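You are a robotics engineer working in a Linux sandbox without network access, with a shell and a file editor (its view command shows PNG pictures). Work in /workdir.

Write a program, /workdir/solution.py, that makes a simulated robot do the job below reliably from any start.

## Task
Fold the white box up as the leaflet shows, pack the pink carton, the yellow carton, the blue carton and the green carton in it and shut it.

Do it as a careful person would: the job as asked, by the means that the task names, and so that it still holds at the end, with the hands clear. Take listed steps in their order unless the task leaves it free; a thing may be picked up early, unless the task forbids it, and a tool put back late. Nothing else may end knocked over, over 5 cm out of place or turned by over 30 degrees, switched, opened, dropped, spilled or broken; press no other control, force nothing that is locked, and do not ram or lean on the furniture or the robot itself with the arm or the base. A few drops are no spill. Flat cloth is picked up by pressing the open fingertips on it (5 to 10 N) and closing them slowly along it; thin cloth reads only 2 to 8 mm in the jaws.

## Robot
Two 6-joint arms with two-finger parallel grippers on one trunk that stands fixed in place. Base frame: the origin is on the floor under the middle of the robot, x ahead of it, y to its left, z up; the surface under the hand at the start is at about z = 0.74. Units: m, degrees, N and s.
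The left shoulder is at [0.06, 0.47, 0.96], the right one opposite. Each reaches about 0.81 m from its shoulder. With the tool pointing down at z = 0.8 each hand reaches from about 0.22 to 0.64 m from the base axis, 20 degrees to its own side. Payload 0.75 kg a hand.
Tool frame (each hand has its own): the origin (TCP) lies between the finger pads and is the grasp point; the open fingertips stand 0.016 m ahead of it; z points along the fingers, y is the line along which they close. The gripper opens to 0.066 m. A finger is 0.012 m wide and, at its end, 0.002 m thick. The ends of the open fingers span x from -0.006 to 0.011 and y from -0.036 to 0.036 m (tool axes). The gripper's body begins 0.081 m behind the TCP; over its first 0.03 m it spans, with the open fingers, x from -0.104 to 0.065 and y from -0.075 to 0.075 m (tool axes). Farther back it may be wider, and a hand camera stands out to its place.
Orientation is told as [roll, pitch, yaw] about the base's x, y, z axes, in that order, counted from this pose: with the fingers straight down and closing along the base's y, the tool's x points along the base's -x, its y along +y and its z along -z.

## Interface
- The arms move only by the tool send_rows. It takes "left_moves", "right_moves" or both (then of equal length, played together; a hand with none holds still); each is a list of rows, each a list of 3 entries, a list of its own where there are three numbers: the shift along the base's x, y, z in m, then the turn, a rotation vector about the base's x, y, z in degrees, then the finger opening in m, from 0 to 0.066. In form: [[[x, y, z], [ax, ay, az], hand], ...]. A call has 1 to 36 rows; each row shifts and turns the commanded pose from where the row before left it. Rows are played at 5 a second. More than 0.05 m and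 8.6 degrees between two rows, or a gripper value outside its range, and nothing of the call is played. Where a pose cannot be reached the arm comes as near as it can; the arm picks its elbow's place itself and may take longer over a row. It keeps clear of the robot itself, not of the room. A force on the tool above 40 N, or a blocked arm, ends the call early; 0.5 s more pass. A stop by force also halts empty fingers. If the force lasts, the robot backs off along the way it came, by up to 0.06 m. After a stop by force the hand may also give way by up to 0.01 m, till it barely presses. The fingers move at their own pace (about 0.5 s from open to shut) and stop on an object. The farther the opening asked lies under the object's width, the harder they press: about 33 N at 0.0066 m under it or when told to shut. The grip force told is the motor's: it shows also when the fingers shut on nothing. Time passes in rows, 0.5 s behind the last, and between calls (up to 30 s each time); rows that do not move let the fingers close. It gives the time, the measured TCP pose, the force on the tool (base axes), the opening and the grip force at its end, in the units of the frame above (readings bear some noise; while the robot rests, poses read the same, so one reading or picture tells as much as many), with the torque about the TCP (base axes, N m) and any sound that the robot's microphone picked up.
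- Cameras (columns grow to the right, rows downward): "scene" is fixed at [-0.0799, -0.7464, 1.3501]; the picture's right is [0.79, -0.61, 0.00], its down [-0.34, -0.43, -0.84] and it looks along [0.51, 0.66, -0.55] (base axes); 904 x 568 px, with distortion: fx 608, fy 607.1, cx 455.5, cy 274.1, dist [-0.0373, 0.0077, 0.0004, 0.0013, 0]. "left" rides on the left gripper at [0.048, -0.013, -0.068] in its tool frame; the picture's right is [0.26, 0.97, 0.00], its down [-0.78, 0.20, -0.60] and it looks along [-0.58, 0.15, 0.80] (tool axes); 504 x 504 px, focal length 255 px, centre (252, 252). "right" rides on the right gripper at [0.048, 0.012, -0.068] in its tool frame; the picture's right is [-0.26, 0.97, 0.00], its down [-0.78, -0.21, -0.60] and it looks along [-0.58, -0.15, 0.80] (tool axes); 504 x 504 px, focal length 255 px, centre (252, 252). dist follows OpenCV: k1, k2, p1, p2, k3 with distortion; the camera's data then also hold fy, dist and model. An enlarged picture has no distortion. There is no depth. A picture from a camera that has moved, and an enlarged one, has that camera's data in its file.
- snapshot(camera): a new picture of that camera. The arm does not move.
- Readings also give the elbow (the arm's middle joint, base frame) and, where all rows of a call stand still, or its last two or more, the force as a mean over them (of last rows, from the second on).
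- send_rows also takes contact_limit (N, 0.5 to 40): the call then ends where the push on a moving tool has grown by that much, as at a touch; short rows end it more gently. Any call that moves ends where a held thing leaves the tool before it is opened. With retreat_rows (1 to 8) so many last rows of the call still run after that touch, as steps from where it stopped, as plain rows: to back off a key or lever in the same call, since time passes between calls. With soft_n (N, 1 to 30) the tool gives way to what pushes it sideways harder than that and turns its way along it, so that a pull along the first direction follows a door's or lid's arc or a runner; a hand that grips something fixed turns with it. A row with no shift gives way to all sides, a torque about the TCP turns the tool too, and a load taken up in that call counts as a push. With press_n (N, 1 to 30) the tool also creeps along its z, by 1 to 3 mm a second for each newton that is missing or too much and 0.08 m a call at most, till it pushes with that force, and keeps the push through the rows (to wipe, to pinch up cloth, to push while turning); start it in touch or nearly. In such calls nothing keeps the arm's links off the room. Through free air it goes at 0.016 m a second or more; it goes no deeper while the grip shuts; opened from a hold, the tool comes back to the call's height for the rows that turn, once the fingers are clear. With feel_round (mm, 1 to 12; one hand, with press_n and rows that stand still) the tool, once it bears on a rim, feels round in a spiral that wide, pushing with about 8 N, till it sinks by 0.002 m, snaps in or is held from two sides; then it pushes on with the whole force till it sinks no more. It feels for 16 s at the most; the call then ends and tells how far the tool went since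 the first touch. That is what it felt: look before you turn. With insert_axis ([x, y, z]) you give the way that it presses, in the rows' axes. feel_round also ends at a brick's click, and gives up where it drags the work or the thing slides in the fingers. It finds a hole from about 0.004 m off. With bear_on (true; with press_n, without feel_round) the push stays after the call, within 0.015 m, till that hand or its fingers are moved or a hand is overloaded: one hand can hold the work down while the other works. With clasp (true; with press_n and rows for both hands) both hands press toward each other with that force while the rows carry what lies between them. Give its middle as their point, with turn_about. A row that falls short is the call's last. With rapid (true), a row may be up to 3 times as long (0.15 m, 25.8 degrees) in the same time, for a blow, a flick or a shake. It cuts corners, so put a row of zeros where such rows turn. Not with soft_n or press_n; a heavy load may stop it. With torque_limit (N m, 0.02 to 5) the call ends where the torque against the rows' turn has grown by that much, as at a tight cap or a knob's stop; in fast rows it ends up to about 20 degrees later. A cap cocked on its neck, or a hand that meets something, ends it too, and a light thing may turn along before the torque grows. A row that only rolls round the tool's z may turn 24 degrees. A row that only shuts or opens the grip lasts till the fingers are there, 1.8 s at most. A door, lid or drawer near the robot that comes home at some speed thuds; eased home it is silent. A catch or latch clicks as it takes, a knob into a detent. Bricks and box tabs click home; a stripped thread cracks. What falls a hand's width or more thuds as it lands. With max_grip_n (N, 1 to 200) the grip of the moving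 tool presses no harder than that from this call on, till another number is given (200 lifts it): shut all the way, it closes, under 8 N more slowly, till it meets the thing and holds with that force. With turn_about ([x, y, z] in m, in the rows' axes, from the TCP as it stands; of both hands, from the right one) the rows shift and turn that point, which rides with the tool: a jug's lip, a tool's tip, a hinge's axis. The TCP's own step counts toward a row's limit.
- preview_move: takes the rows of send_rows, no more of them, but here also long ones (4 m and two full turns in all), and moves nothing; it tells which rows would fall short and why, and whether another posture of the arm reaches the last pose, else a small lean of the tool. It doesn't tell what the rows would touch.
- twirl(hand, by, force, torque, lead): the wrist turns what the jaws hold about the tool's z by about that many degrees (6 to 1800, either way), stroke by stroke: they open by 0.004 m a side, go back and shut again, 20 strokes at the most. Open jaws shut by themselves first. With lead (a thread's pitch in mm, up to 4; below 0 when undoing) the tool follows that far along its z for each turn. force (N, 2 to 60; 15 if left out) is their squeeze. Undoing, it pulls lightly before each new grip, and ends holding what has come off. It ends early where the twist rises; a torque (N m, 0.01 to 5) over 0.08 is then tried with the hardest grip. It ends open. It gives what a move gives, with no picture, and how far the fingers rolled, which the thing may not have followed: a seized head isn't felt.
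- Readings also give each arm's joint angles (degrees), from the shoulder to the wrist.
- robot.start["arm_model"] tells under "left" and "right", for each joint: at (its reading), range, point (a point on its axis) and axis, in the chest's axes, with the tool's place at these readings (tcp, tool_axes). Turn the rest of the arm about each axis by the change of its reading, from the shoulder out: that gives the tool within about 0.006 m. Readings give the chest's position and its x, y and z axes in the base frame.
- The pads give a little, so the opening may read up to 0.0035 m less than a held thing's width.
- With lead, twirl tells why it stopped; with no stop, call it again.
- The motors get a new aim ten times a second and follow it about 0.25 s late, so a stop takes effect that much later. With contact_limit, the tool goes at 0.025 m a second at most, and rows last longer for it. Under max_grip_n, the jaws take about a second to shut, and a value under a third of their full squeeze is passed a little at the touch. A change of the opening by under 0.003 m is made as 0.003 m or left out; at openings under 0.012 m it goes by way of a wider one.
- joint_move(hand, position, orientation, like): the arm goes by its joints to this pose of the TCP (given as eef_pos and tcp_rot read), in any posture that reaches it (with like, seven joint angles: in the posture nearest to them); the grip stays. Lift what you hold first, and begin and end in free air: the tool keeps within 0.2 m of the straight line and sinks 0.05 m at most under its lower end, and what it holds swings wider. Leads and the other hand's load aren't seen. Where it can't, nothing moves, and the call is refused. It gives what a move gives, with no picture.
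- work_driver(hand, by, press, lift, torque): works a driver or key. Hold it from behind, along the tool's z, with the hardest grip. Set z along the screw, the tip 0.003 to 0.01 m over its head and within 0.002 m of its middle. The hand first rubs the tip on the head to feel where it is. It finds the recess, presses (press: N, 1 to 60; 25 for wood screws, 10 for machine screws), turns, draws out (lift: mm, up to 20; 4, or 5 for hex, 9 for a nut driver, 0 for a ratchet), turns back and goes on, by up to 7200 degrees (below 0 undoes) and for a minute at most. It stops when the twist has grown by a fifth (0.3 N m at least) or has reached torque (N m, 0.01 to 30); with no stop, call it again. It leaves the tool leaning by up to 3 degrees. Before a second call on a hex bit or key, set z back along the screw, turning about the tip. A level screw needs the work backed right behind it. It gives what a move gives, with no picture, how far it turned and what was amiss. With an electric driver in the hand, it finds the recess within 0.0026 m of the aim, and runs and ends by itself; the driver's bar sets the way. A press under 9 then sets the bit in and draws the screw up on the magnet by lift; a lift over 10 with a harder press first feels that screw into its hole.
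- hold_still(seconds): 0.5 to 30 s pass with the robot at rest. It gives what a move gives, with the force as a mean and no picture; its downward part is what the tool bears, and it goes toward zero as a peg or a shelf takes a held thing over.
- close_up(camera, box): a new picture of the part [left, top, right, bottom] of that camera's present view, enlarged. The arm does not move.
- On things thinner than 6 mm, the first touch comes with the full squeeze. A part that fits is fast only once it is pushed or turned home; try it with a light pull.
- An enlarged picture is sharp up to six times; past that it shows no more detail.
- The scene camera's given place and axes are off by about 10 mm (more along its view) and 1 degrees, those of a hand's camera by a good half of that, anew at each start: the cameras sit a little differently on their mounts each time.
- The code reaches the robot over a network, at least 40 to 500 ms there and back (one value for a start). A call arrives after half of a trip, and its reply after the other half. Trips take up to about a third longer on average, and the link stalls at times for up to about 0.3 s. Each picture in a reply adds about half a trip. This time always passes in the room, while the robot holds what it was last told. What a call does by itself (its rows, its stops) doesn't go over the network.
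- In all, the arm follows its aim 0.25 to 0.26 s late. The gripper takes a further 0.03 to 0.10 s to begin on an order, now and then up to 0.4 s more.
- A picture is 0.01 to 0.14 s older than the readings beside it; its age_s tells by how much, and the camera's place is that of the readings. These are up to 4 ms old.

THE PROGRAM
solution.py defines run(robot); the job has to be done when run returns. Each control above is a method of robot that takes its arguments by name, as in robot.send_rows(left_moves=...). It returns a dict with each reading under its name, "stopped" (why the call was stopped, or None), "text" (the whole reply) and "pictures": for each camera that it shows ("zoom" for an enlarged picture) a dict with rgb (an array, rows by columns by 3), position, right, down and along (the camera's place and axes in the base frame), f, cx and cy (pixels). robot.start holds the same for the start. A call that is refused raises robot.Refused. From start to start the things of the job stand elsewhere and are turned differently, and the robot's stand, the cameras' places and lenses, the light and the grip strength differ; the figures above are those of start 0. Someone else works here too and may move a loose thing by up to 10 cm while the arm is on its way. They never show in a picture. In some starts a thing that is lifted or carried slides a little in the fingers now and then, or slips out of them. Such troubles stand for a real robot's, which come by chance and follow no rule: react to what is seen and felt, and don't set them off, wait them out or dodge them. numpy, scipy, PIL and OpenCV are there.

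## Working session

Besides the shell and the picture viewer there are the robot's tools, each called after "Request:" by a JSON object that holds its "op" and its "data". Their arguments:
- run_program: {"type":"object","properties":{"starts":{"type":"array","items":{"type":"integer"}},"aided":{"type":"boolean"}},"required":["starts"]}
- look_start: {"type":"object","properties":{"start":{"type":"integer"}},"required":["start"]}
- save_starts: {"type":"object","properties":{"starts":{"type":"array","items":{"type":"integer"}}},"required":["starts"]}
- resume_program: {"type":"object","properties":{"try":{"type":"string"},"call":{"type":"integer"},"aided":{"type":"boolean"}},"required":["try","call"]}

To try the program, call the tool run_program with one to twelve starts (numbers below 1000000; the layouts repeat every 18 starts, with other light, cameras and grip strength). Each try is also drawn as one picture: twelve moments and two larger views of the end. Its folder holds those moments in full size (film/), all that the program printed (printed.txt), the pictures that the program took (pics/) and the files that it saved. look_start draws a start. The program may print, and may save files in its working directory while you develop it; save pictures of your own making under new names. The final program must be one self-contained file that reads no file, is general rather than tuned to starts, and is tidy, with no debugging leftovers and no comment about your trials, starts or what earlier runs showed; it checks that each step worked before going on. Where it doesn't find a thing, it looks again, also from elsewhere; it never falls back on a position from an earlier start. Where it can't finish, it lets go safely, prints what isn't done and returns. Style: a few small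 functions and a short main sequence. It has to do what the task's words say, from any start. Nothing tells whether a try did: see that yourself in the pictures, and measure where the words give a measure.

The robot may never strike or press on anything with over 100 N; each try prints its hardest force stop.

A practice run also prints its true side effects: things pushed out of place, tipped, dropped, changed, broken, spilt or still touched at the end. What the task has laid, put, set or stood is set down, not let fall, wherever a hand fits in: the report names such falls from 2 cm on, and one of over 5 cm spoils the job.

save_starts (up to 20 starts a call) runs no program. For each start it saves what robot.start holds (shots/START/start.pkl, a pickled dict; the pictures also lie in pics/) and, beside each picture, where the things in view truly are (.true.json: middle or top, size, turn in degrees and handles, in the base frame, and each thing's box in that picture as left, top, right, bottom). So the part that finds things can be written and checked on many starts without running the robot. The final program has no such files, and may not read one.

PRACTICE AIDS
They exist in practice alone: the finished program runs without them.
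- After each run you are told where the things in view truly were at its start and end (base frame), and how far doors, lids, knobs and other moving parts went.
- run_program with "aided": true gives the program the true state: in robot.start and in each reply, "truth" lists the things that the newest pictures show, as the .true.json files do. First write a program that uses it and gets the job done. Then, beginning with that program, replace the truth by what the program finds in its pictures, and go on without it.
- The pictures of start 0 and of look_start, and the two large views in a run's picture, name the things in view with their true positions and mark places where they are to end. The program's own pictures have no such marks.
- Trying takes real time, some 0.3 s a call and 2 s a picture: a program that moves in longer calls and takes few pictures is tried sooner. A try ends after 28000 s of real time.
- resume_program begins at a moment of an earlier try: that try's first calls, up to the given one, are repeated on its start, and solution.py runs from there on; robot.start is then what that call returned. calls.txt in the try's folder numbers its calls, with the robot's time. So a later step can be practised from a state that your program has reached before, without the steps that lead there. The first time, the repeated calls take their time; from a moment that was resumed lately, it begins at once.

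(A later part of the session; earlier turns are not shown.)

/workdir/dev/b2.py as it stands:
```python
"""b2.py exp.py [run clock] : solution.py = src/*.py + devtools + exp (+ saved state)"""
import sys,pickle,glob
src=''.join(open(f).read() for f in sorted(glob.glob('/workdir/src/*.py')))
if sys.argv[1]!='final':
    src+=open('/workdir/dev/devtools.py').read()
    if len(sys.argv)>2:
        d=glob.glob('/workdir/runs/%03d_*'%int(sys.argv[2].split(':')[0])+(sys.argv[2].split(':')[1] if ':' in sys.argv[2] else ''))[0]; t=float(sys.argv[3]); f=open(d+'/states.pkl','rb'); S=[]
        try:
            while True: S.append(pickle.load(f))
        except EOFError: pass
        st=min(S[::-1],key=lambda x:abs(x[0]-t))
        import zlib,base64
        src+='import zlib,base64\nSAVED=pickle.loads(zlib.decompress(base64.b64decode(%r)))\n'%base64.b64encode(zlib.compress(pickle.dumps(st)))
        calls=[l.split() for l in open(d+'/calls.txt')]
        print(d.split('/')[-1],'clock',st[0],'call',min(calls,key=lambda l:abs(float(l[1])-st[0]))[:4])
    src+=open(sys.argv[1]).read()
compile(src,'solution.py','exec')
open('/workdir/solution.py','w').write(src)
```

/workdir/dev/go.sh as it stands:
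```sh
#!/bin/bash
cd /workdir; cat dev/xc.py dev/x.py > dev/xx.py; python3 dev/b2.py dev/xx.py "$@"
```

```bash
cd /workdir && cat src/c_fold.py src/d_walls.py
```

```text
# ---------------------------------------------------------------- folding a flap with one hand

INNER, MIDDLE, OUTER = -1, 0, 1
# For each flap: the points of its crease where a hand may work, the best first, and its length.
FLAPS = {'left side': ([(-96.5, y) for y in (0, -60, 60)], 53), 'right side': ([(96.5, y) for y in (0, -60, 60)], 53),
         'left lid wing': ([(-92.2, y) for y in (222, 200)], 44.5), 'right lid wing': ([(92.2, y) for y in (222, 200)], 44.5),
         'lid flap': ([(x, 287.2) for x in (0, -50, 50)], 44.3), 'inner wall': ([(0, -141.5)], 52)}


class Section:
    """An upright plane through a line on the table, in which a hand works; x runs outward from the line."""

    def __init__(self, cell, arm, point, outward, side):
        self.arm, self.point, self.side = arm, point, side
        self.origin, self.out = cell.at(*point), cell.way(*outward)
        self.axis = np.cross(Z, self.out)

    def pose(self, finger, x, z, lean, gap, press=0.0, pull=0.0, squeeze=0.0):
        """One fingertip at (x, z), the hand leaning outward by `lean`, pressing down with it and pulling inward."""
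        R = turn(self.axis * lean) @ pointing_down(self.side * self.out)
        tip = self.origin + self.out * x + Z * z
        return Pose(tip - R[:, 1] * self.side * finger * gap / 2, R, gap, -Z * press - self.out * pull,
                    self.side * finger, squeeze)

    def tip(self, finger):
        pose = self.arm.pose()
        p = pose.p + pose.R[:, 1] * self.side * finger * pose.gap / 2 - self.origin
        return np.array([p @ self.out, p[2]])

    def lean(self):
        return turn_vector(self.arm.pose().R @ pointing_down(self.side * self.out).T) @ self.axis

    def most_roll(self, pin, wanted):
        """How far the hand can roll inward about its inner fingertip."""
        for roll in np.arange(0, wanted + 1, 3):
            if reach_to_spare(self.arm.hand, self.pose(INNER, pin, CARD, -roll, 55)) < -4:
                return max(roll - 3, 12)
        return wanted


def set_after(bend):
    """The angle that a crease keeps after it was bent so far."""
    return max(0, 0.65 * (bend - 11))


def bend_for(angle):
    return angle / 0.65 + 11


def bend_by_finger(tip, lean, length):
    """How far a flap is bent by the outer finger, whose pad is toed in."""
    pad = np.array([sin(lean + 8), cos(lean + 8)])
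    points = tip - (0, HALF_CARD) + pad * np.arange(0, 60, 0.25)[:, None]
    points = points[np.linalg.norm(points, axis=1) <= max(length, np.linalg.norm(points[0]))]
    return (atan2(points[:, 1], points[:, 0]) + np.degrees(HALF_CARD / np.linalg.norm(points, axis=1))).max()


def firmer(arm, press):
    """The press to ask for next, so that the force reads a safe way under the robot's limit."""
    return np.clip(press + 0.6 * (26 - np.linalg.norm(arm.force)), 6, 46)


def bear_down(cell, arm, pose):
    """Press with the hand in this pose, harder step by step; gives the press that it was last asked for."""
    press = 14
    cell.move(arm, [pose._replace(press=-Z * 2), pose._replace(press=-Z * press)])
    for _ in range(3):
        if arm.force[2] > 21:
            break
        press += min(14, 25 - arm.force[2])
        cell.move(arm, [pose._replace(press=-Z * press)])
    return press


def straddle(cell, name):
    """Where to pin the card, and how wide to open the hand so that the outer fingertip just clears the flap."""
    angle, length = cell.angle(name), FLAPS[name][1]
    edge = max(length * cos(angle), 0) + HALF_CARD * sin(angle) + 3 + np.clip(angle / 10, 0, 2)
    pin = -4 if name == 'inner wall' else max(edge - OPEN, -49)
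    return pin, min(OPEN, edge - pin + (12 if angle > 60 else 0))


def flap_plans(cell, name):
    arm, (pin, gap), plans = cell.right, straddle(cell, name), {}
    for point, side in product(FLAPS[name][0], (1, -1)):
        section = Section(cell, arm, point, PANELS[name].outward, side)
        plans[point, side] = [(arm, section.pose(INNER, pin, CARD, 2.8, gap, 20),
                               *(section.pose(INNER, pin, CARD, -roll, 45) for roll in (25, 42)[:1 + int(pin > -40)]))]
    return plans


def set_pin(cell, name):
    """Set the open hand down astride a flap, its inner fingertip pressing on the card and its outer on the table."""
    arm, (point, side) = cell.right, make_room(cell, lambda: flap_plans(cell, name))
    height = FLAPS[name][1] * sin(min(cell.angle(name), 90))
    section = Section(cell, arm, point, PANELS[name].outward, side)
    cell.travel(arm, section.pose(INNER, straddle(cell, name)[0], height + 25, 2.8, OPEN))
    cell.forget(angle_index(name), 2)
    cell.confirm(arm)
    section, (pin, gap) = Section(cell, arm, point, PANELS[name].outward, side), straddle(cell, name)
    cell.move(arm, [section.pose(INNER, pin, z, 2.8, gap) for z in (height + 15, 8)], shift=12)
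    arm.trim()
    press = bear_down(cell, arm, section.pose(INNER, pin, CARD, 2.8, gap))
    trace(cell, section, 'P%.0f' % press, name)
    return section, section.tip(INNER)[0], press


def let_go(cell, section, name, press, low, high):
    """Roll the hand upright and open it while it still pins the card; then lift it and look at the flap."""
    arm = section.arm
    cell.wait(1.5)
    lean, pin, gap, press = section.lean(), section.tip(INNER)[0], arm.opening, max(10, press * 0.45)
    count = int(max((OPEN - gap) / 5, abs(lean) / 6)) + 1
    cell.move(arm, [arm.goal()._replace(press=-Z * press)] + [
        section.pose(INNER, pin, CARD, lean * (1 - k), gap + (OPEN - gap) * k, press)
        for k in np.arange(1, count + 1) / count], shift=12, angle=7)
    cell.move(arm, [section.pose(INNER, pin, z, 0, OPEN) for z in (8, FLAPS[name][1] + 35)], shift=24, max_grip_n=200)
    cell.inspect(section.point, crease=Crease(name, max(low, 0), high))


def peel(cell, name):
    """Pinch a flat flap by its cut edge, and roll the hand about the pin before the edge creeps off the finger."""
    section, pin, press = set_pin(cell, name)
    angle, length, press = cell.angle(name), FLAPS[name][1], firmer(section.arm, press)
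    slope = atan2(length * sin(angle), length * cos(angle) - pin)

    def pinching(roll):
        gap = (np.sqrt(length ** 2 - (pin * sin(roll + slope)) ** 2) - pin * cos(roll + slope)) * cos(slope)
        return section.pose(INNER, pin, CARD, -roll, gap - 1 - roll / 30, press, 0, 6)

    rolls = np.arange(1, section.most_roll(pin, 45) + 1, 4)
    cell.move(section.arm, [pinching(roll) for roll in (-2.8, -2.8, -2.8, *rolls)], max_grip_n=10)
    trace(cell, section, 'peel', name)
    let_go(cell, section, name, press, angle - 8, 60)


def push_over(cell, name, bend):
    """Push a raised flap with the outer finger's pad up to this bend, leaning the hand after it."""
    section, pin, press = set_pin(cell, name)
    arm, angle, length, lean = section.arm, cell.angle(name), FLAPS[name][1], -2.8
    aim, roll, closed, reached = pin, section.most_roll(pin, 45 if pin > -40 else 27), 6, 0
    narrowest = max(0, (HALF_CARD * (1 + cos(bend)) - pin * sin(bend)) / sin(bend - roll))
    for _ in range(24):
        before, earlier, press = arm.opening, reached, firmer(arm, press)
        gap = max(before - (min(closed, 8) if closed > 2 else 0), narrowest)
        pose = section.pose(INNER, aim, CARD, -lean, gap, press, 0, min(8, gap - narrowest + 1 + arm.grip / 5))
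        grip = 22 if reached > 115 else 9 if closed > 2 else np.clip(11 - lean / 5, 3, 9)
        if not cell.move(arm, [pose] * (2 if lean < 0 else 1), angle=2.5, max_grip_n=grip):
            break
        slip, closed = section.tip(INNER)[0] - pin, before - arm.opening
        reached = bend_by_finger(section.tip(OUTER) - (min(slip, 0), 0), -lean, length)
        if reached > bend - 1.5 or (lean == roll and closed < 1 and reached < earlier + 1):
            break
        if lean > 15 and arm.force @ section.out < 13:
            aim = np.clip(aim - 0.7 * slip, pin - 14, pin + 2)
        lean = min(roll, max(lean, reached - 45) if closed > 2 else lean + 12)
    trace(cell, section, 'sw%.0f/%.0f/%.0f' % (reached, bend, press), name)
    let_go(cell, section, name, press, angle - 8, max(angle, set_after(reached + 25)) + 8)
    return reached


def fold_flap(cell, name, low, high, limit=172):
    """Fold a flap, by no more than `limit`, till it stays between these angles."""
    bend, strokes_to_limit = min(bend_for((low + high) / 2), limit), 0

    def stroke():
        nonlocal bend, strokes_to_limit
        if cell.angle(name) < 24:
            return peel(cell, name)
        reached = push_over(cell, name, bend)
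        strokes_to_limit += reached > limit - 9
        if reached > bend - 5:
            bend = min(max(bend, reached + ((low + high) / 2 - cell.angle(name)) / 0.65), limit)

    cell.repeat(stroke, lambda: cell.angle(name) >= low - 3 * strokes_to_limit, 14, f'the {name} is not folded', name)


# ---------------------------------------------------------------- the ears

EAR_BEND = 162


def leaning_out(cell, lean):
    """Axes of the left hand leaning out over the box's front, its fingers side by side along it."""
    return turn(cell.way(lean, 0)) @ pointing_down(cell.way(-1, 0))


def beside_ear(cell, name, rise=0.0, press=0.0):
    """The left hand's fingertips on the flat inner wall, away from this ear."""
    return Pose(cell.at(-55 * np.sign(PANELS[name].crease[0]), -176, CARD + rise), leaning_out(cell, 32), 50, -Z * press)


def on_ear(cell, name, angle, side, gap, rise=0.0):
    """The hand on an ear's top edge; it draws the side wall inward, which would else be wedged outward."""
    point, wall = np.sign(PANELS[name].crease) * (130 + rise, 112.5), PANELS[name].parent
    x = bent(bent(cell.x, name, angle), wall, cell.angle(wall) + (angle - cell.angle(name)) / 20)
    return Pose(*grip_from_above(x, name, point, side), gap)


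def ear_plans(cell, name):
    angles = np.linspace(cell.angle(name), EAR_BEND, 7)
    return {side: [(cell.left, beside_ear(cell, name, 0, 20)),
                   (cell.right, *(on_ear(cell, name, angle, side, 24) for angle in angles))] for side in (1, -1)}


def swing_ear(cell, name):
    """Take an ear by its top edge and swing it about its crease, while the left hand holds the box down."""
    left, right, side = cell.left, cell.right, make_room(cell, lambda: ear_plans(cell, name))
    start, rest = cell.angle(name), set_after(EAR_BEND) - 8

    def hold(angle, gap, rise=0.0):
        return on_ear(cell, name, angle, side, gap, rise)

    cell.travel(right, hold(start, OPEN, 50))
    cell.confirm(right)
    cell.travel(left, beside_ear(cell, name, 12))
    cell.move(left, [beside_ear(cell, name, 0, press) for press in (2, 22)])
    cell.move(right, [hold(start, 24, rise) for rise in (30, 0)], shift=12)
    cell.move(right, [hold(start, 0)], max_grip_n=10)
    cell.move(right, [hold(angle, 0) for angle in np.linspace(start, EAR_BEND, 20)], angle=7)
    etrace(cell, right, name, hold(EAR_BEND, 0))
    cell.wait(2)
    cell.move(right, [hold(angle, 0) for angle in np.linspace(EAR_BEND, rest, 9)], angle=7)
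    cell.move(right, [hold(rest, 16), hold(rest, 16), hold(rest, 16, 40)], max_grip_n=200)
    cell.move(left, [beside_ear(cell, name, rise) for rise in (0, 20)])
    cell.park(left)
    cell.inspect(np.multiply(PANELS[name].crease, 0.4), crease=Crease(name, start, 110))


def fold_ear(cell, name):
    cell.repeat(lambda: swing_ear(cell, name), lambda: cell.angle(name) > 82, 4, f'the {name} is not folded in', name)


# ---------------------------------------------------------------- the front wall

def front_section(cell):
    return Section(cell, cell.left, (-52, -81.5), (0, -1), 1)


def on_base(cell, rise=0.0, press=0.0):
    """The right hand's fingertips on the base, the hand leaning out of the left one's way."""
    return Pose(cell.at(0, 25, CARD + 2 + rise), leaning_out(cell, -25), 40, -Z * press)


def on_inner_wall(cell, front, gap, reach=38):
    """The left hand holding the inner wall's edge, with the front wall at this angle."""
    slope = front + 5 + min(cell.angle('inner wall'), 85 - front)
    place = 60 * heading(front) + reach * heading(slope) + (0, HALF_CARD)
    return front_section(cell).pose(MIDDLE, *place, 90 - slope, gap)


def under_front_wall(cell, front, off=0.0):
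    """The left hand's outer fingertip on the front wall's outer face, or so far out from it."""
    place = 46 * heading(front) + HALF_CARD * heading(front - 90) + (off, HALF_CARD)
    return front_section(cell).pose(OUTER, *place, 30 + front / 3.1, OPEN, pull=0 if off else 3)


def rolling(cell, angle, press=0.0):
    """The left hand's inner fingertip on the inner wall at this angle from upright, its outer behind the front wall."""
    inner = np.array([-2, 57]) + np.interp(angle, (58, 100), (35, 41)) * heading(90 + angle)
    x, z = np.array([2.5, min(46, inner[1])]) - inner
    return front_section(cell).pose(INNER, *inner, atan2(-z, x), np.hypot(x, z), press)


def over_wall_top(cell, x, z, gap=0, press=0.0, y=-76):
    """The right hand over the front wall, leaning away from the left one."""
    return Pose(cell.at(x, y, z), turn(cell.way(0, 6)) @ leaning_out(cell, -6), gap, -Z * press)


def hold_base(cell, paths):
    """Make room for these paths of the hands, pin the base with the right one, and bring the left one near."""
    make_room(cell, lambda: {0: [(cell.right, on_base(cell, 0, 28))] + paths()})
    cell.travel(cell.right, on_base(cell, 10))
    cell.move(cell.right, [on_base(cell, 0, press) for press in (2, 28)])
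    cell.travel(cell.left, front_section(cell).pose(MIDDLE, 75, 125, 0, OPEN))
    if not cell.look(cell.left, 14, 3, least=0.42):
        raise Failed('the box is not where it was')


def push_front_wall(cell, start):
    cell.move(cell.left, [under_front_wall(cell, start - 6, 20)], shift=15)
    cell.move(cell.left, [under_front_wall(cell, front) for front in np.linspace(start - 2, 87, 5)], shift=7)
    peek(cell, front_section(cell), 'f87')


def leave_front_wall(cell, crease):
    cell.park(cell.left)
    cell.move(cell.right, [cell.right.goal()._replace(p=cell.right.goal().p + Z * rise, press=np.zeros(3))
                           for rise in (0, 25)])
    cell.inspect((0, -70), crease=crease)


def raise_front_wall(cell):
    """Lift the front wall by the inner wall, till the outer fingertip fits under it and can push it upright."""
    left, start = cell.left, cell.angle('front wall')
    hold_base(cell, lambda: [(left, on_inner_wall(cell, 0, 40), on_inner_wall(cell, 52, 0),
                              under_front_wall(cell, 16, 20), under_front_wall(cell, 87))])
    if start < 20:
        cell.move(left, [on_inner_wall(cell, start, 40, reach) for reach in (70, 38)], shift=15)
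        cell.move(left, [on_inner_wall(cell, start, 0)], max_grip_n=12)
        cell.move(left, [on_inner_wall(cell, front, 0) for front in np.linspace(start, 52, 5)], shift=7)
        peek(cell, front_section(cell), 'lift')
        cell.wait(0.5)
        cell.move(left, [on_inner_wall(cell, front, 0) for front in (40, 28)], shift=7)
        cell.move(left, [on_inner_wall(cell, 28, OPEN)] * 2 + [front_section(cell).pose(OUTER, 72, 25, 20, OPEN)],
                  shift=15, max_grip_n=200)
    push_front_wall(cell, max(start, 22))
    cell.wait(1.5)
    cell.move(left, [under_front_wall(cell, 60, 8), under_front_wall(cell, 60, 45)], shift=12)
    leave_front_wall(cell, Crease('front wall', 0, 80))


def roll_inner_wall(cell):
    """Push the inner wall down into the box with the inner fingertip, while the outer backs the front wall."""
    def go(aim, force):
        cell.move(cell.left, [rolling(cell, aim, force)], shift=5, angle=4)
        x, z = front_section(cell).tip(INNER) - (-2, 57)
        peek(cell, front_section(cell), '%d/%d' % (aim, force))
        return atan2(-x, z) % 360

    angle, press = [go(aim, 0) for aim in (58, 78, 98)][-1], 8
    for _ in range(50):
        before, angle = angle, go(min(angle + 12, 168), press * (sin(angle) + 0.4 * (angle > 130)))
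        if cell.left.opening < 18:
            return
        press = min(28, press + 5 * (angle < before + 6))
    raise Failed('the inner wall does not roll in')


def press_tabs_home(cell):
    """Bear on the wall top with the right hand, while the left works the tabs over their slots till they click."""
    left, right, holding = cell.left, cell.right, cell.left.goal()
    cell.move(right, [on_base(cell), on_base(cell, 15), on_base(cell, 90), over_wall_top(cell, 70, 105, OPEN, y=-10),
                      over_wall_top(cell, 88, 105, OPEN)])
    for name, angle in (('front wall', 90), ('wall top', 45), ('inner wall', 125), ('left side', 88),
                        ('right side', 88), ('left front ear', 90), ('right front ear', 90)):
        cell.expect(name, angle, 3)
    cell.look(right, 12, 4, least=0.42)
    cell.move(right, [over_wall_top(cell, 80, 72)])
    right.trim()
    cell.move(right, [over_wall_top(cell, 80, 63)], shift=5)
    press, clicks = bear_down(cell, right, over_wall_top(cell, 80, 57)), cell.clicks
    for gap in (30, 0, 20, 30, 0, 20, 30, 0, 20):
        press = firmer(right, press)
        cell.move(right, [over_wall_top(cell, 80, 57, 0, press + 4, -74.5)] * 2)
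        cell.move(left, [holding._replace(gap=gap)] * 4, max_grip_n=28)
        peek(cell, front_section(cell), 'g%s' % gap); log('   right', (right.pose().p - cell.at(80, -76, 57)), right.force, press)
        if cell.clicks > clicks + 1 and gap:
            return True
    return False


def lock_front_wall(cell):
    """Push the front wall upright, roll the inner wall in and press its tabs into their slots."""
    left, right, start = cell.left, cell.right, min(cell.angle('front wall'), 50)
    hold_base(cell, lambda: [(right, over_wall_top(cell, 80, 57, 0, 26)),
                             (left, under_front_wall(cell, start - 6, 20), rolling(cell, 58), rolling(cell, 150))])
    push_front_wall(cell, start)
    roll_inner_wall(cell)
    locked, holding = press_tabs_home(cell), left.goal()._replace(press=np.zeros(3))
    cell.move(left, [holding._replace(gap=26 if locked else OPEN, p=holding.p + Z * rise) for rise in (0, 0, 3, 100)],
              shift=12, max_grip_n=200)
    for name, angle in (('wall top', 84 if locked else 35), ('inner wall', 96 if locked else 75)):
        cell.expect(name, angle, 4)
    leave_front_wall(cell, Crease('front wall', 35, 92))
    if locked:
        cell.travel(right, over_wall_top(cell, 10, 68))
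        press = bear_down(cell, right, over_wall_top(cell, 10, 56))
        cell.move(right, [over_wall_top(cell, 10, 56, 0, firmer(right, press) + 5)] * 3)
        peek(cell, front_section(cell), 'second')
        cell.move(right, [over_wall_top(cell, 10, z) for z in (57, 80)])
        cell.expect('wall top', 88, 2)
        cell.expect('inner wall', 92, 2)
        cell.inspect((0, -70), crease=Crease('front wall', 35, 92))
```

```bash
cd /workdir && cat src/e_pack.py src/f_lid.py src/g_main.py; cat dev/devtools.py; cat dev/xc.py
```

```text
# ---------------------------------------------------------------- the cartons

CARTON_SIZE = 56, 38, 22
CORNERS = np.array(list(product((-0.5, 0.5), repeat=3)))
COMPASS = heading(np.arange(0, 360, 12))
SPOTS = {'pink': (-40, 36), 'yellow': (40, 36), 'blue': (-40, -30), 'green': (40, -30)}
Carton = namedtuple('Carton', 'centre yaw size misfit')


def fit_carton(camera, outline, table):
    """The carton whose outline in the picture best encloses this one, of which glare may have taken a part."""
    extents, choices = (outline @ COMPASS).max(0) + 0.4, []
    ray = camera.R @ (*(outline.mean(0) - camera.centre) / camera.f, 1)
    if ray[2] > -0.25:
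        return None
    middle = camera.eye + ray * (table + 20 - camera.eye[2]) / ray[2]
    for turns, yaw in product(range(3), (0, 60, 120)):
        height = CARTON_SIZE[2 - turns]
        size, z = np.array([*(length for length in CARTON_SIZE if length != height), height]), table + 6 + height / 2

        def misses(v):
            corners = pixels(camera, (*v[:2], z) + CORNERS * size @ turn(Z * -v[2]))
            spare = ((corners @ COMPASS).max(0) - extents) * np.linalg.norm(middle - camera.eye) / camera.f
            return np.where(spare > 1, 1 + (spare - 1) / 3, spare)

        fit = least_squares(misses, [*middle[:2], yaw], loss='soft_l1')
        choices.append(Carton(np.array([*fit.x[:2], z]), fit.x[2], size, np.sqrt(np.mean(fit.fun ** 2)) + 0.5 * bool(turns)))
    return min(choices, key=lambda carton: carton.misfit)


def see_carton(cell, view, colour):
    """The carton of this colour in a picture, or None."""
    camera, mask = view.camera(cell.x), np.uint8(carton_colours(view.rgb)[colour] & view.mount.clear)
    mask = cv2.morphologyEx(mask, cv2.MORPH_OPEN, np.ones((3, 3)))
    count, labels, stats, _ = cv2.connectedComponentsWithStats(cv2.dilate(mask, np.ones((9, 9))))
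    cartons = [fit_carton(camera, np.argwhere(mask * (labels == i))[:, ::-1], cell.x[CENTRE][2])
               for i in range(1, count) if stats[i, cv2.CC_STAT_AREA] > 400]
    near = [c for c in cartons if c and c.misfit < 6 and np.linalg.norm(c.centre - SHOULDER['left']) < 900]
    return min(near, key=lambda carton: carton.misfit, default=None)


def look_for_carton(cell, colour, point, height):
    """Point the left hand's camera at this place, and tell what it shows of a carton."""
    way = atan2(*(point - SHOULDER['left'])[1::-1])
    poses = [Pose(point + Z * height - level(way) * back, leaning_toward(way + spin, lean), OPEN)
             for back, lean in ((10, 0), (40, 12), (80, 24), (130, 36), (200, 40)) for spin in (0, 50, -50)]
    cell.travel(cell.left, max(poses, key=lambda pose: min(cell.room(cell.left, pose), 10)))
    view = cell.view(cell.left)
    for each in SPOTS:
        cell.cartons[each] = see_carton(cell, view, each) or cell.cartons.get(each)
    return see_carton(cell, view, colour)


def find_carton(cell, colour):
    """Look for a carton where it was last seen, then all over the table, and measure it from close by."""
    lookouts = [np.array([x, y, cell.x[CENTRE][2]]) for x, y in
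                ((450, 220), (560, 140), (330, 230), (600, 300), (400, 40), (480, 360), (350, -100), (480, -80))]
    for point in [None] + lookouts:
        carton = cell.cartons.get(colour) if point is None else look_for_carton(cell, colour, point, 230)
        for height in (120, 150, 100):
            carton = carton and look_for_carton(cell, colour, carton.centre, height)
            log('carton', colour, carton)
            if carton and carton.misfit < 1.8:
                return carton
    raise Failed(f'the {colour} carton is not to be seen')


def carton_grip(cell, carton):
    """How to hold a carton across its width: leaning as it will be set down, or as much more as the reach asks."""
    point = carton.centre + Z * (carton.size[2] / 2 - 14)
    choices = [(Pose(point - level(way) * (lean - 12) / 2.5, leaning_toward(way, lean), carton.size[1] + 20), way, lean)
               for lean, skew in ((22, 0), (30, 0), (30, 12), (30, -12), (38, 0), (38, 15), (38, -15), (44, 15), (44, -15))
               for way in (carton.yaw + skew, carton.yaw + skew + 180)]
    return max(choices, key=lambda choice: min(cell.room(cell.left, choice[0]._replace(p=choice[0].p + Z * 25)), 6))


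def in_box(cell, colour, rise=0.0, gap=0):
    return Pose(cell.at(SPOTS[colour][0], SPOTS[colour][1] - 4, 12 + rise), leaning_toward(cell.x[YAW] + 90, 22), gap)


def is_packed(cell, carton):
    x, y, z = (carton.centre - cell.at(0, 0)) @ turn(Z * cell.x[YAW])
    return abs(x) < 66 and -48 < y < 54 and z + carton.size[2] / 2 < 48


def move_carton(cell, colour):
    """Take a carton from where it lies and set it down in its corner of the box."""
    arm, carton = cell.left, find_carton(cell, colour)
    if is_packed(cell, carton):
        return
    (grip, _, lean), width = carton_grip(cell, carton), carton.size[1]
    cell.travel(arm, grip._replace(p=grip.p + Z * 35))
    cell.move(arm, [grip], shift=12)
    cell.move(arm, [grip._replace(gap=0)], max_grip_n=6)
    ctrace(cell, colour, 'grip')
    rise = (CARTON_SIZE[0] / 2 + 10) * sin(lean - 22) + carton.size[2] - 22
    if (abs(arm.opening - width) < 7 and cell.move(arm, [grip._replace(p=grip.p + Z * 30, gap=0)], shift=10)
            and cell.travel(arm, in_box(cell, colour, 62 + rise), 20 + rise) and arm.opening > width - 7):
        cell.move(arm, [in_box(cell, colour, rise)], shift=10)
        cell.cartons[colour] = carton._replace(centre=cell.at(*SPOTS[colour], 14))
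        ctrace(cell, colour, 'down')
    pose = arm.goal()._replace(gap=width + 11)
    cell.move(arm, [pose, pose, pose._replace(p=pose.p + Z * 60)], shift=15, max_grip_n=200)
    find_carton(cell, colour)


def pack(cell, colour):
    def stroke():
        if make_room(cell, lambda: {True: [(cell.left, in_box(cell, each, 0, OPEN)) for each in SPOTS]}):
            cell.park(cell.right)
            move_carton(cell, colour)

    cell.repeat(stroke, lambda: cell.cartons.get(colour) and is_packed(cell, cell.cartons[colour]), 5,
                f'the {colour} carton is not in the box')


# ---------------------------------------------------------------- the lid

LID_HINGE, LID = np.array([-3, 55.0]), 152.2


def on_wall_top(cell, rise=0.0, press=0.0):
    """The left hand's open fingertips on the front wall, the hand leaning out of the lid's way."""
    return Pose(cell.at(58, -77.5, 60.5 + rise), turn(cell.way(45, 0)) @ pointing_down(cell.way(1, 0)), 44, -Z * press)


def on_flap(cell, side, angle, gap, reach=26):
    """The right hand holding the lid's flap, with the lid at this angle from the table."""
    slope = cell.angle('lid flap') + angle * 1.1
    place = 205 * heading(angle) + reach * heading(slope) + (0, HALF_CARD)
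    return Section(cell, cell.right, (0, 81.5), (0, 1), side).pose(MIDDLE, *place, 90 - slope, gap)


def behind_lid(cell, angle, reach, lean):
    y, z = reach * heading(angle) + 4 * heading(angle - 90)
    return Pose(cell.at(-45, 81.5 + y, HALF_CARD + z), leaning_out(cell, -lean), 0)


def on_lid(slope, reach):
    """A point of the lid's outer face, in the section through its crease."""
    return LID_HINGE + reach * heading(slope) + HALF_CARD * heading(slope + 90)


def lid_section(cell):
    return Section(cell, cell.right, (-45, 81.5), (0, -1), 1)


def pushing(cell, slope, reach, lean, gap):
    return lid_section(cell).pose(INNER, *on_lid(slope, reach), lean, gap)


def hooking(cell, slope, flap, reach):
    """One fingertip on the lid at this slope, the other on its flap at this angle."""
    x, z = (LID_HINGE + LID * heading(slope) + 29 * heading(slope - flap) + HALF_CARD * heading(slope - flap + 90)
            - on_lid(slope, reach))
    return pushing(cell, slope, reach, atan2(-z, x), min(OPEN, np.hypot(x, z)))


def lid_plans(cell):
    closing = (cell.right, behind_lid(cell, 4, 245, 40), behind_lid(cell, 90, 160, 55), pushing(cell, 90, 110, -55, 0),
               pushing(cell, 45, 110, -52, OPEN), hooking(cell, 29, 112, 98), hooking(cell, 12, 112, 95))
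    return {side: [(cell.left, on_wall_top(cell, 0, 20)), closing,
                   (cell.right, *(on_flap(cell, side, angle, 36) for angle in (0, 25, 50)))] for side in (1, -1)}


def pin_wall_top(cell):
    cell.travel(cell.left, on_wall_top(cell)._replace(p=cell.at(40, -130, 130), gap=OPEN))
    cell.look(cell.left, 12, 4, least=0.42)
    cell.move(cell.left, [on_wall_top(cell, rise) for rise in (30, 7)])
    cell.left.trim()
    cell.move(cell.left, [on_wall_top(cell, 0, press) for press in (2, 20)])
    log('pin', cell.left.force, cell.left.pose().p - on_wall_top(cell, 0).p)


def lift_lid(cell, side):
    """Lift the lid by its flap, so that it stays high enough for the fingers to pass under its end."""
    arm = cell.right
    cell.travel(arm, on_flap(cell, side, 0, OPEN, 75))
    cell.confirm(arm)
    cell.move(arm, [on_flap(cell, side, 0, 36, reach) for reach in (60, 26)], shift=15)
    cell.move(arm, [on_flap(cell, side, 0, 0)], max_grip_n=10)
    cell.move(arm, [on_flap(cell, side, angle, 0) for angle in range(10, 51, 10)], shift=14)
    peek(cell, lid_section(cell), 'lifted')
    cell.wait(1)
    cell.move(arm, [on_flap(cell, side, angle, 0) for angle in (40, 30, 18)], shift=14)
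    cell.move(arm, [on_flap(cell, side, 18, 36, reach) for reach in (26, 26, 65)], shift=15, max_grip_n=200)
    peek(cell, lid_section(cell), 'let go')


def raise_lid(cell):
    """Push the lid and the back wall upright from behind, with the fingers shut."""
    cell.travel(cell.right, behind_lid(cell, 4, 245, 40), 80)
    cell.move(cell.right, [behind_lid(cell, *pose) for pose in (
        (4, 188, 40), (25, 188, 40), (45, 183, 42), (65, 174, 48), (80, 162, 55), (90, 160, 55))], shift=14)
    peek(cell, lid_section(cell), 'raised')


def tuck_flap(cell):
    """Lower the lid under one fingertip, while the other bends the flap in, till its edge is behind the front wall."""
    arm, free = cell.right, cell.angle('lid flap')
    cell.move(arm, [pushing(cell, slope, 110, -55, 0) for slope in (90, 75, 60, 45)], shift=12)
    cell.move(arm, [pushing(cell, 45, 110, -52, OPEN)], shift=4, max_grip_n=200)
    cell.move(arm, [hooking(cell, 42, free - 15, 110), hooking(cell, 38, free + 5, 110)], shift=5, angle=4)
    for pose in ((34, 100, 104), (29, 112, 98), (24, 116, 95), (19, 118, 95), (15, 116, 95), (12, 112, 95)):
        arm.trim()
        cell.move(arm, [hooking(cell, *pose)], shift=5, angle=4)
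        peek(cell, lid_section(cell), 'h%d/%d' % pose[:2])
    cell.move(arm, [pushing(cell, 11, 95, 5, OPEN), pushing(cell, 10, 95, -15, OPEN)], shift=5)
    cell.move(arm, [pushing(cell, slope, 100, -15, OPEN) for slope in (6, 2, 0)], shift=5)
    peek(cell, lid_section(cell), 'shut')


def shut_lid(cell):
    side = make_room(cell, lambda: lid_plans(cell))
    cell.park(cell.right)
    pin_wall_top(cell)
    if cell.angle('back wall') < 12:
        lift_lid(cell, side)
    raise_lid(cell)
    tuck_flap(cell)
    cell.move(cell.left, [on_wall_top(cell), on_wall_top(cell, 8), on_wall_top(cell)._replace(p=cell.at(58, -200, 150))])
    cell.wait(3)
    cell.move(cell.right, [lid_section(cell).pose(INNER, 95, z, -15, OPEN) for z in (65, 130)], shift=10)
    for name, angle in (('back wall', 89), ('lid', 90), ('lid flap', 90), ('left lid wing', 90), ('right lid wing', 90)):
        cell.expect(name, angle, 3)
    cell.park(cell.left)
    cell.inspect((0, 0), crease=Crease('lid', 20, 96))


# ---------------------------------------------------------------- the job

def far_first(cell, part):
    return sorted((f'{side} {part}' for side in ('left', 'right')), key=lambda name: -cell.at(*PANELS[name].crease)[0])


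def fold_walls(cell):
    for name in far_first(cell, 'side'):
        fold_flap(cell, name, 81, 95, limit=146)
        cell.repeat(lambda: turn_box_round(cell), lambda: abs(wrap(cell.x[YAW] - 180)) < 45, 8, 'the box is not turned')
    for name in far_first(cell, 'front ear') + far_first(cell, 'back ear'):
        fold_ear(cell, name)
    fold_flap(cell, 'inner wall', 56, 68)
    cell.repeat(lambda: raise_front_wall(cell), lambda: cell.angle('front wall') > 40, 4,
                'the front wall is not raised', 'front wall')
    cell.repeat(lambda: lock_front_wall(cell), lambda: cell.angle('front wall') > 84, 4,
                'the front wall is not locked', 'front wall')


def fold_lid(cell):
    for name in far_first(cell, 'lid wing'):
        fold_flap(cell, name, 92, 103)
    fold_flap(cell, 'lid flap', 64, 78)


def run(robot):
    cell = Cell(robot)
    try:
        survey(cell)
        fold_walls(cell)
        fold_lid(cell)
        for colour in SPOTS:
            pack(cell, colour)
        cell.repeat(lambda: shut_lid(cell), lambda: cell.angle('lid') > 84, 4, 'the lid is not shut', 'lid')
    except Failed as trouble:
        print(f'Not done: {trouble}.')
    cell.hands_off()


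# ======== development only
import pickle, builtins, time
np.set_printoptions(precision=1, suppress=True, linewidth=170)
_log=open('log.txt','w')
def log(*a):
    builtins.print(*a,file=_log); _log.flush()
def print(*a): log('PRINT',*a); builtins.print(*a)
TRUTH={}
def note(r):
    for t in r.get('truth',[]) or []: TRUTH[t['name'].replace('white box ','')]=t
def short(n): return ''.join(w[0] for w in n.split())
def true_angles(r=None):
    T={t['name'].replace('white box ',''):t for t in (r or {}).get('truth',[]) or []} if r else TRUTH
    return ' '.join('%s=%.1f'%(short(k),t['now']) for k,t in sorted(T.items()) if 'now' in t and abs(t['now'])>0.15)
def save(c):
    d={k:v for k,v in c.__dict__.items() if k in ('x','covariance','obstacles','table_edge','clicks','missed_places')}; d['cartons']={k:v and tuple(v) for k,v in c.cartons.items()}
    with open('states.pkl','ab') as f: pickle.dump((c.reply['clock'],d,{h:(tuple(m.camera),zlib.compress(np.packbits(m.clear)),m.misfit) for h,m in c.mounts.items()},[{k:(tuple(v) if k=='last' else v) for k,v in a.__dict__.items()} for a in c.arms]),f)
import zlib
_move,_look,_init,_recover,_view=Cell.move,Cell.look,Cell.__init__,Cell.recover,Cell.view
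def _i(c,robot):
    _init(c,robot); note(robot.start)
    if 'SAVED' in globals():
        _,d,m,arms=SAVED; c.__dict__.update(d); c.cartons={k:v and Carton(*v) for k,v in c.cartons.items()}
        c.mounts={h:Mount(Camera(*v[0]),np.unpackbits(np.frombuffer(zlib.decompress(v[1]),np.uint8) if isinstance(v[1],bytes) else v[1]).reshape(504,504)>0,v[2]) for h,v in m.items()}
        for a,d in zip(c.arms,arms): a.__dict__.update(d); a.last=Pose(*a.last)
def _r(c,arm):
    log('   STOP t%.0f'%c.reply['clock'],(c.reply['stopped'] or '')[:75],[v for k,v in c.reply.items() if 'out of reach' in k],arm.hand[0],arm.pose().p,arm.force)
    _recover(c,arm)
def _m(c,arm,poses,*a,**k):
    ok=_move(c,arm,poses,*a,**k); note(c.reply)
    s=[(k,v) for k,v in c.reply.items() if ('sound' in k or 'heard' in k or k!='text' and isinstance(v,str) and 'click' in v) and v]
    if s: log('   SOUND t%.0f'%c.reply['clock'],s)
    save(c); return ok
NLOOK=[0]; GOT={}
def _v(c,arm,picture=None):
    GOT.clear()
    if not picture: GOT.update(c.robot.snapshot(camera=arm.hand)); picture=GOT['pictures'][arm.hand]; c.reply['clock']=GOT.get('clock',c.reply['clock'])
    else: GOT.update(c.robot.start)
    note(GOT); NLOOK[0]+=1; view=_view(c,arm,picture)
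    c.dump=dict(x=c.x.copy(),cov=c.covariance.copy(),hand=arm.hand,q=view.q,png=cv2.imencode('.png',view.rgb)[1],mount=(tuple(view.mount.camera),np.packbits(view.mount.clear),view.mount.misfit),other=tuple(c.other(arm).pose()),a=(),k={},truth=GOT.get('truth'),edge=c.table_edge)
    pickle.dump(c.dump,open('look%03d.pkl'%NLOOK[0],'wb'))
    return view
def _l(c,arm,*a,**k):
    ok=_look(c,arm,*a,**k); k.pop('picture',None)
    view,x,exp,found=c.sight,c.fit.x,c.fit.expected,c.fit.found; t=TRUTH.get('white box')
    err='err %s %.0f'%(x[18:20]-np.array(t['centre'][:2])*1e3,wrap(x[YAW]-t['yaw'])) if t and any(u['name']=='white box' for u in GOT.get('truth') or []) else ''
    log('look%d'%NLOOK[0],arm.hand[0],'t%.0f'%c.reply['clock'],'ok' if ok else 'FAIL','%.2f/%d'%(c.fit.share,len(exp)),x[18:22],err,'|',' '.join('%s=%.0f'%(short(n),v) for n,v in zip(NAMES[1:],x[ANGLES]) if abs(v)>1),'| true',true_angles(GOT))
    im=view.rgb[...,::-1].copy(); cam=view.camera(x); uv=pixels(cam,rim_points(*place_panels(x[CENTRE],x[YAW],x[ANGLES]),slice(None)))
    for i in exp: cv2.circle(im,tuple(np.int32(uv[i]+.5).tolist()),1,(0,200,0) if i in found else (0,0,255),-1)
    cv2.imwrite('look%03d.jpg'%NLOOK[0],im)
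    c.dump.update(a=tuple(tuple(v) if isinstance(v,tuple) else v for v in a),k={n:tuple(v) if isinstance(v,tuple) else v for n,v in k.items()},after=x)
    pickle.dump(c.dump,open('look%03d.pkl'%NLOOK[0],'wb'))
    save(c); return ok
Cell.move,Cell.look,Cell.__init__,Cell.recover,Cell.view=_m,_l,_i,_r,_v
def _wrap(name,before,after=None):
    f=globals()[name]
    def g(c,*a,**k):
        log(name.upper(),'t%.0f'%c.reply['clock'],before(c,*a)); r=f(c,*a,**k)
        return r
    globals()[name]=g
_wrap('slide_box',lambda c,g,p:'%s -> %s %s'%(c.x[PLACE],p,'drag'*int(g.press.any())))
for _n in ('fold_flap','fold_ear','pack'): _wrap(_n,lambda c,n,*a:n)
for _n in ('raise_front_wall','lock_front_wall','shut_lid'): _wrap(_n,lambda c,*a:'')
_room=make_room
def make_room(c,plans):
    key=_room(c,plans); r=room_at(c,c.x[PLACE][None],plans()[key])[0]
    if r<4: log('   TIGHT',key,'%.0f'%r)
    return key
def trace(c,S,tag,name):
    if name in('wall top','inner wall'): name='wall top,inner wall'
    a=S.arm
    log('%-6s t%.0f'%(tag,c.reply['clock']),S.point[::-1][abs(S.point[0])<60] if tag[0]=='P' else '',S.side if tag[0]=='P' else '','o',S.tip(1),'i',S.tip(-1),'l %.1f'%S.lean(),'F',np.array([a.force@S.out,a.force@S.axis,a.force[2]]).round().astype(int),'g %.1f/%.0f'%(a.opening,a.grip))
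def scene(c,box=None):
    if 'truth' not in c.robot.start: return ''
    r=c.robot.close_up(camera='scene',box=box) if box else c.robot.snapshot(camera='scene'); note(r); t=TRUTH['white box']
    return '%s %s %s'%(true_angles(r),(np.array(t['centre'])*1e3).round().astype(int),t['yaw'])
def etrace(c,a,name,pose):
    p,R=a.pose()[:2]
    log('ear t%.0f'%c.reply['clock'],'err',p-pose.p,turn_vector(R@pose.R.T),'F',a.force,c.left.force[2],'g %.1f/%.0f'%(a.opening,a.grip),scene(c))
NP=[0]
def peek(c,S,tag,box=None):
    a=S.arm; NP[0]+=1
    log('%-6s t%.0f'%(tag,c.reply['clock']),'o',S.tip(1),'i',S.tip(-1),'l %.0f'%S.lean(),'F',np.array([a.force@S.out,a.force@S.axis,a.force[2]]).round().astype(int),'g %.0f/%.0f'%(a.opening,a.grip),scene(c,box) if not tag[0].isdigit() or NP[0]%4==0 else '')
def ctrace(c,colour,tag):
    a=c.left; scene(c); t=TRUTH.get(colour+' carton')
    log(tag,'t%.0f'%c.reply['clock'],a.pose().p,a.pose().p-a.goal().p,a.force,'g %.1f/%.0f'%(a.opening,a.grip),t and (np.array(t['centre'])*1e3,t['yaw']))
```

```bash
cd /workdir && dev/go.sh && python3 -m py_compile solution.py
```

```text
(no output)
```

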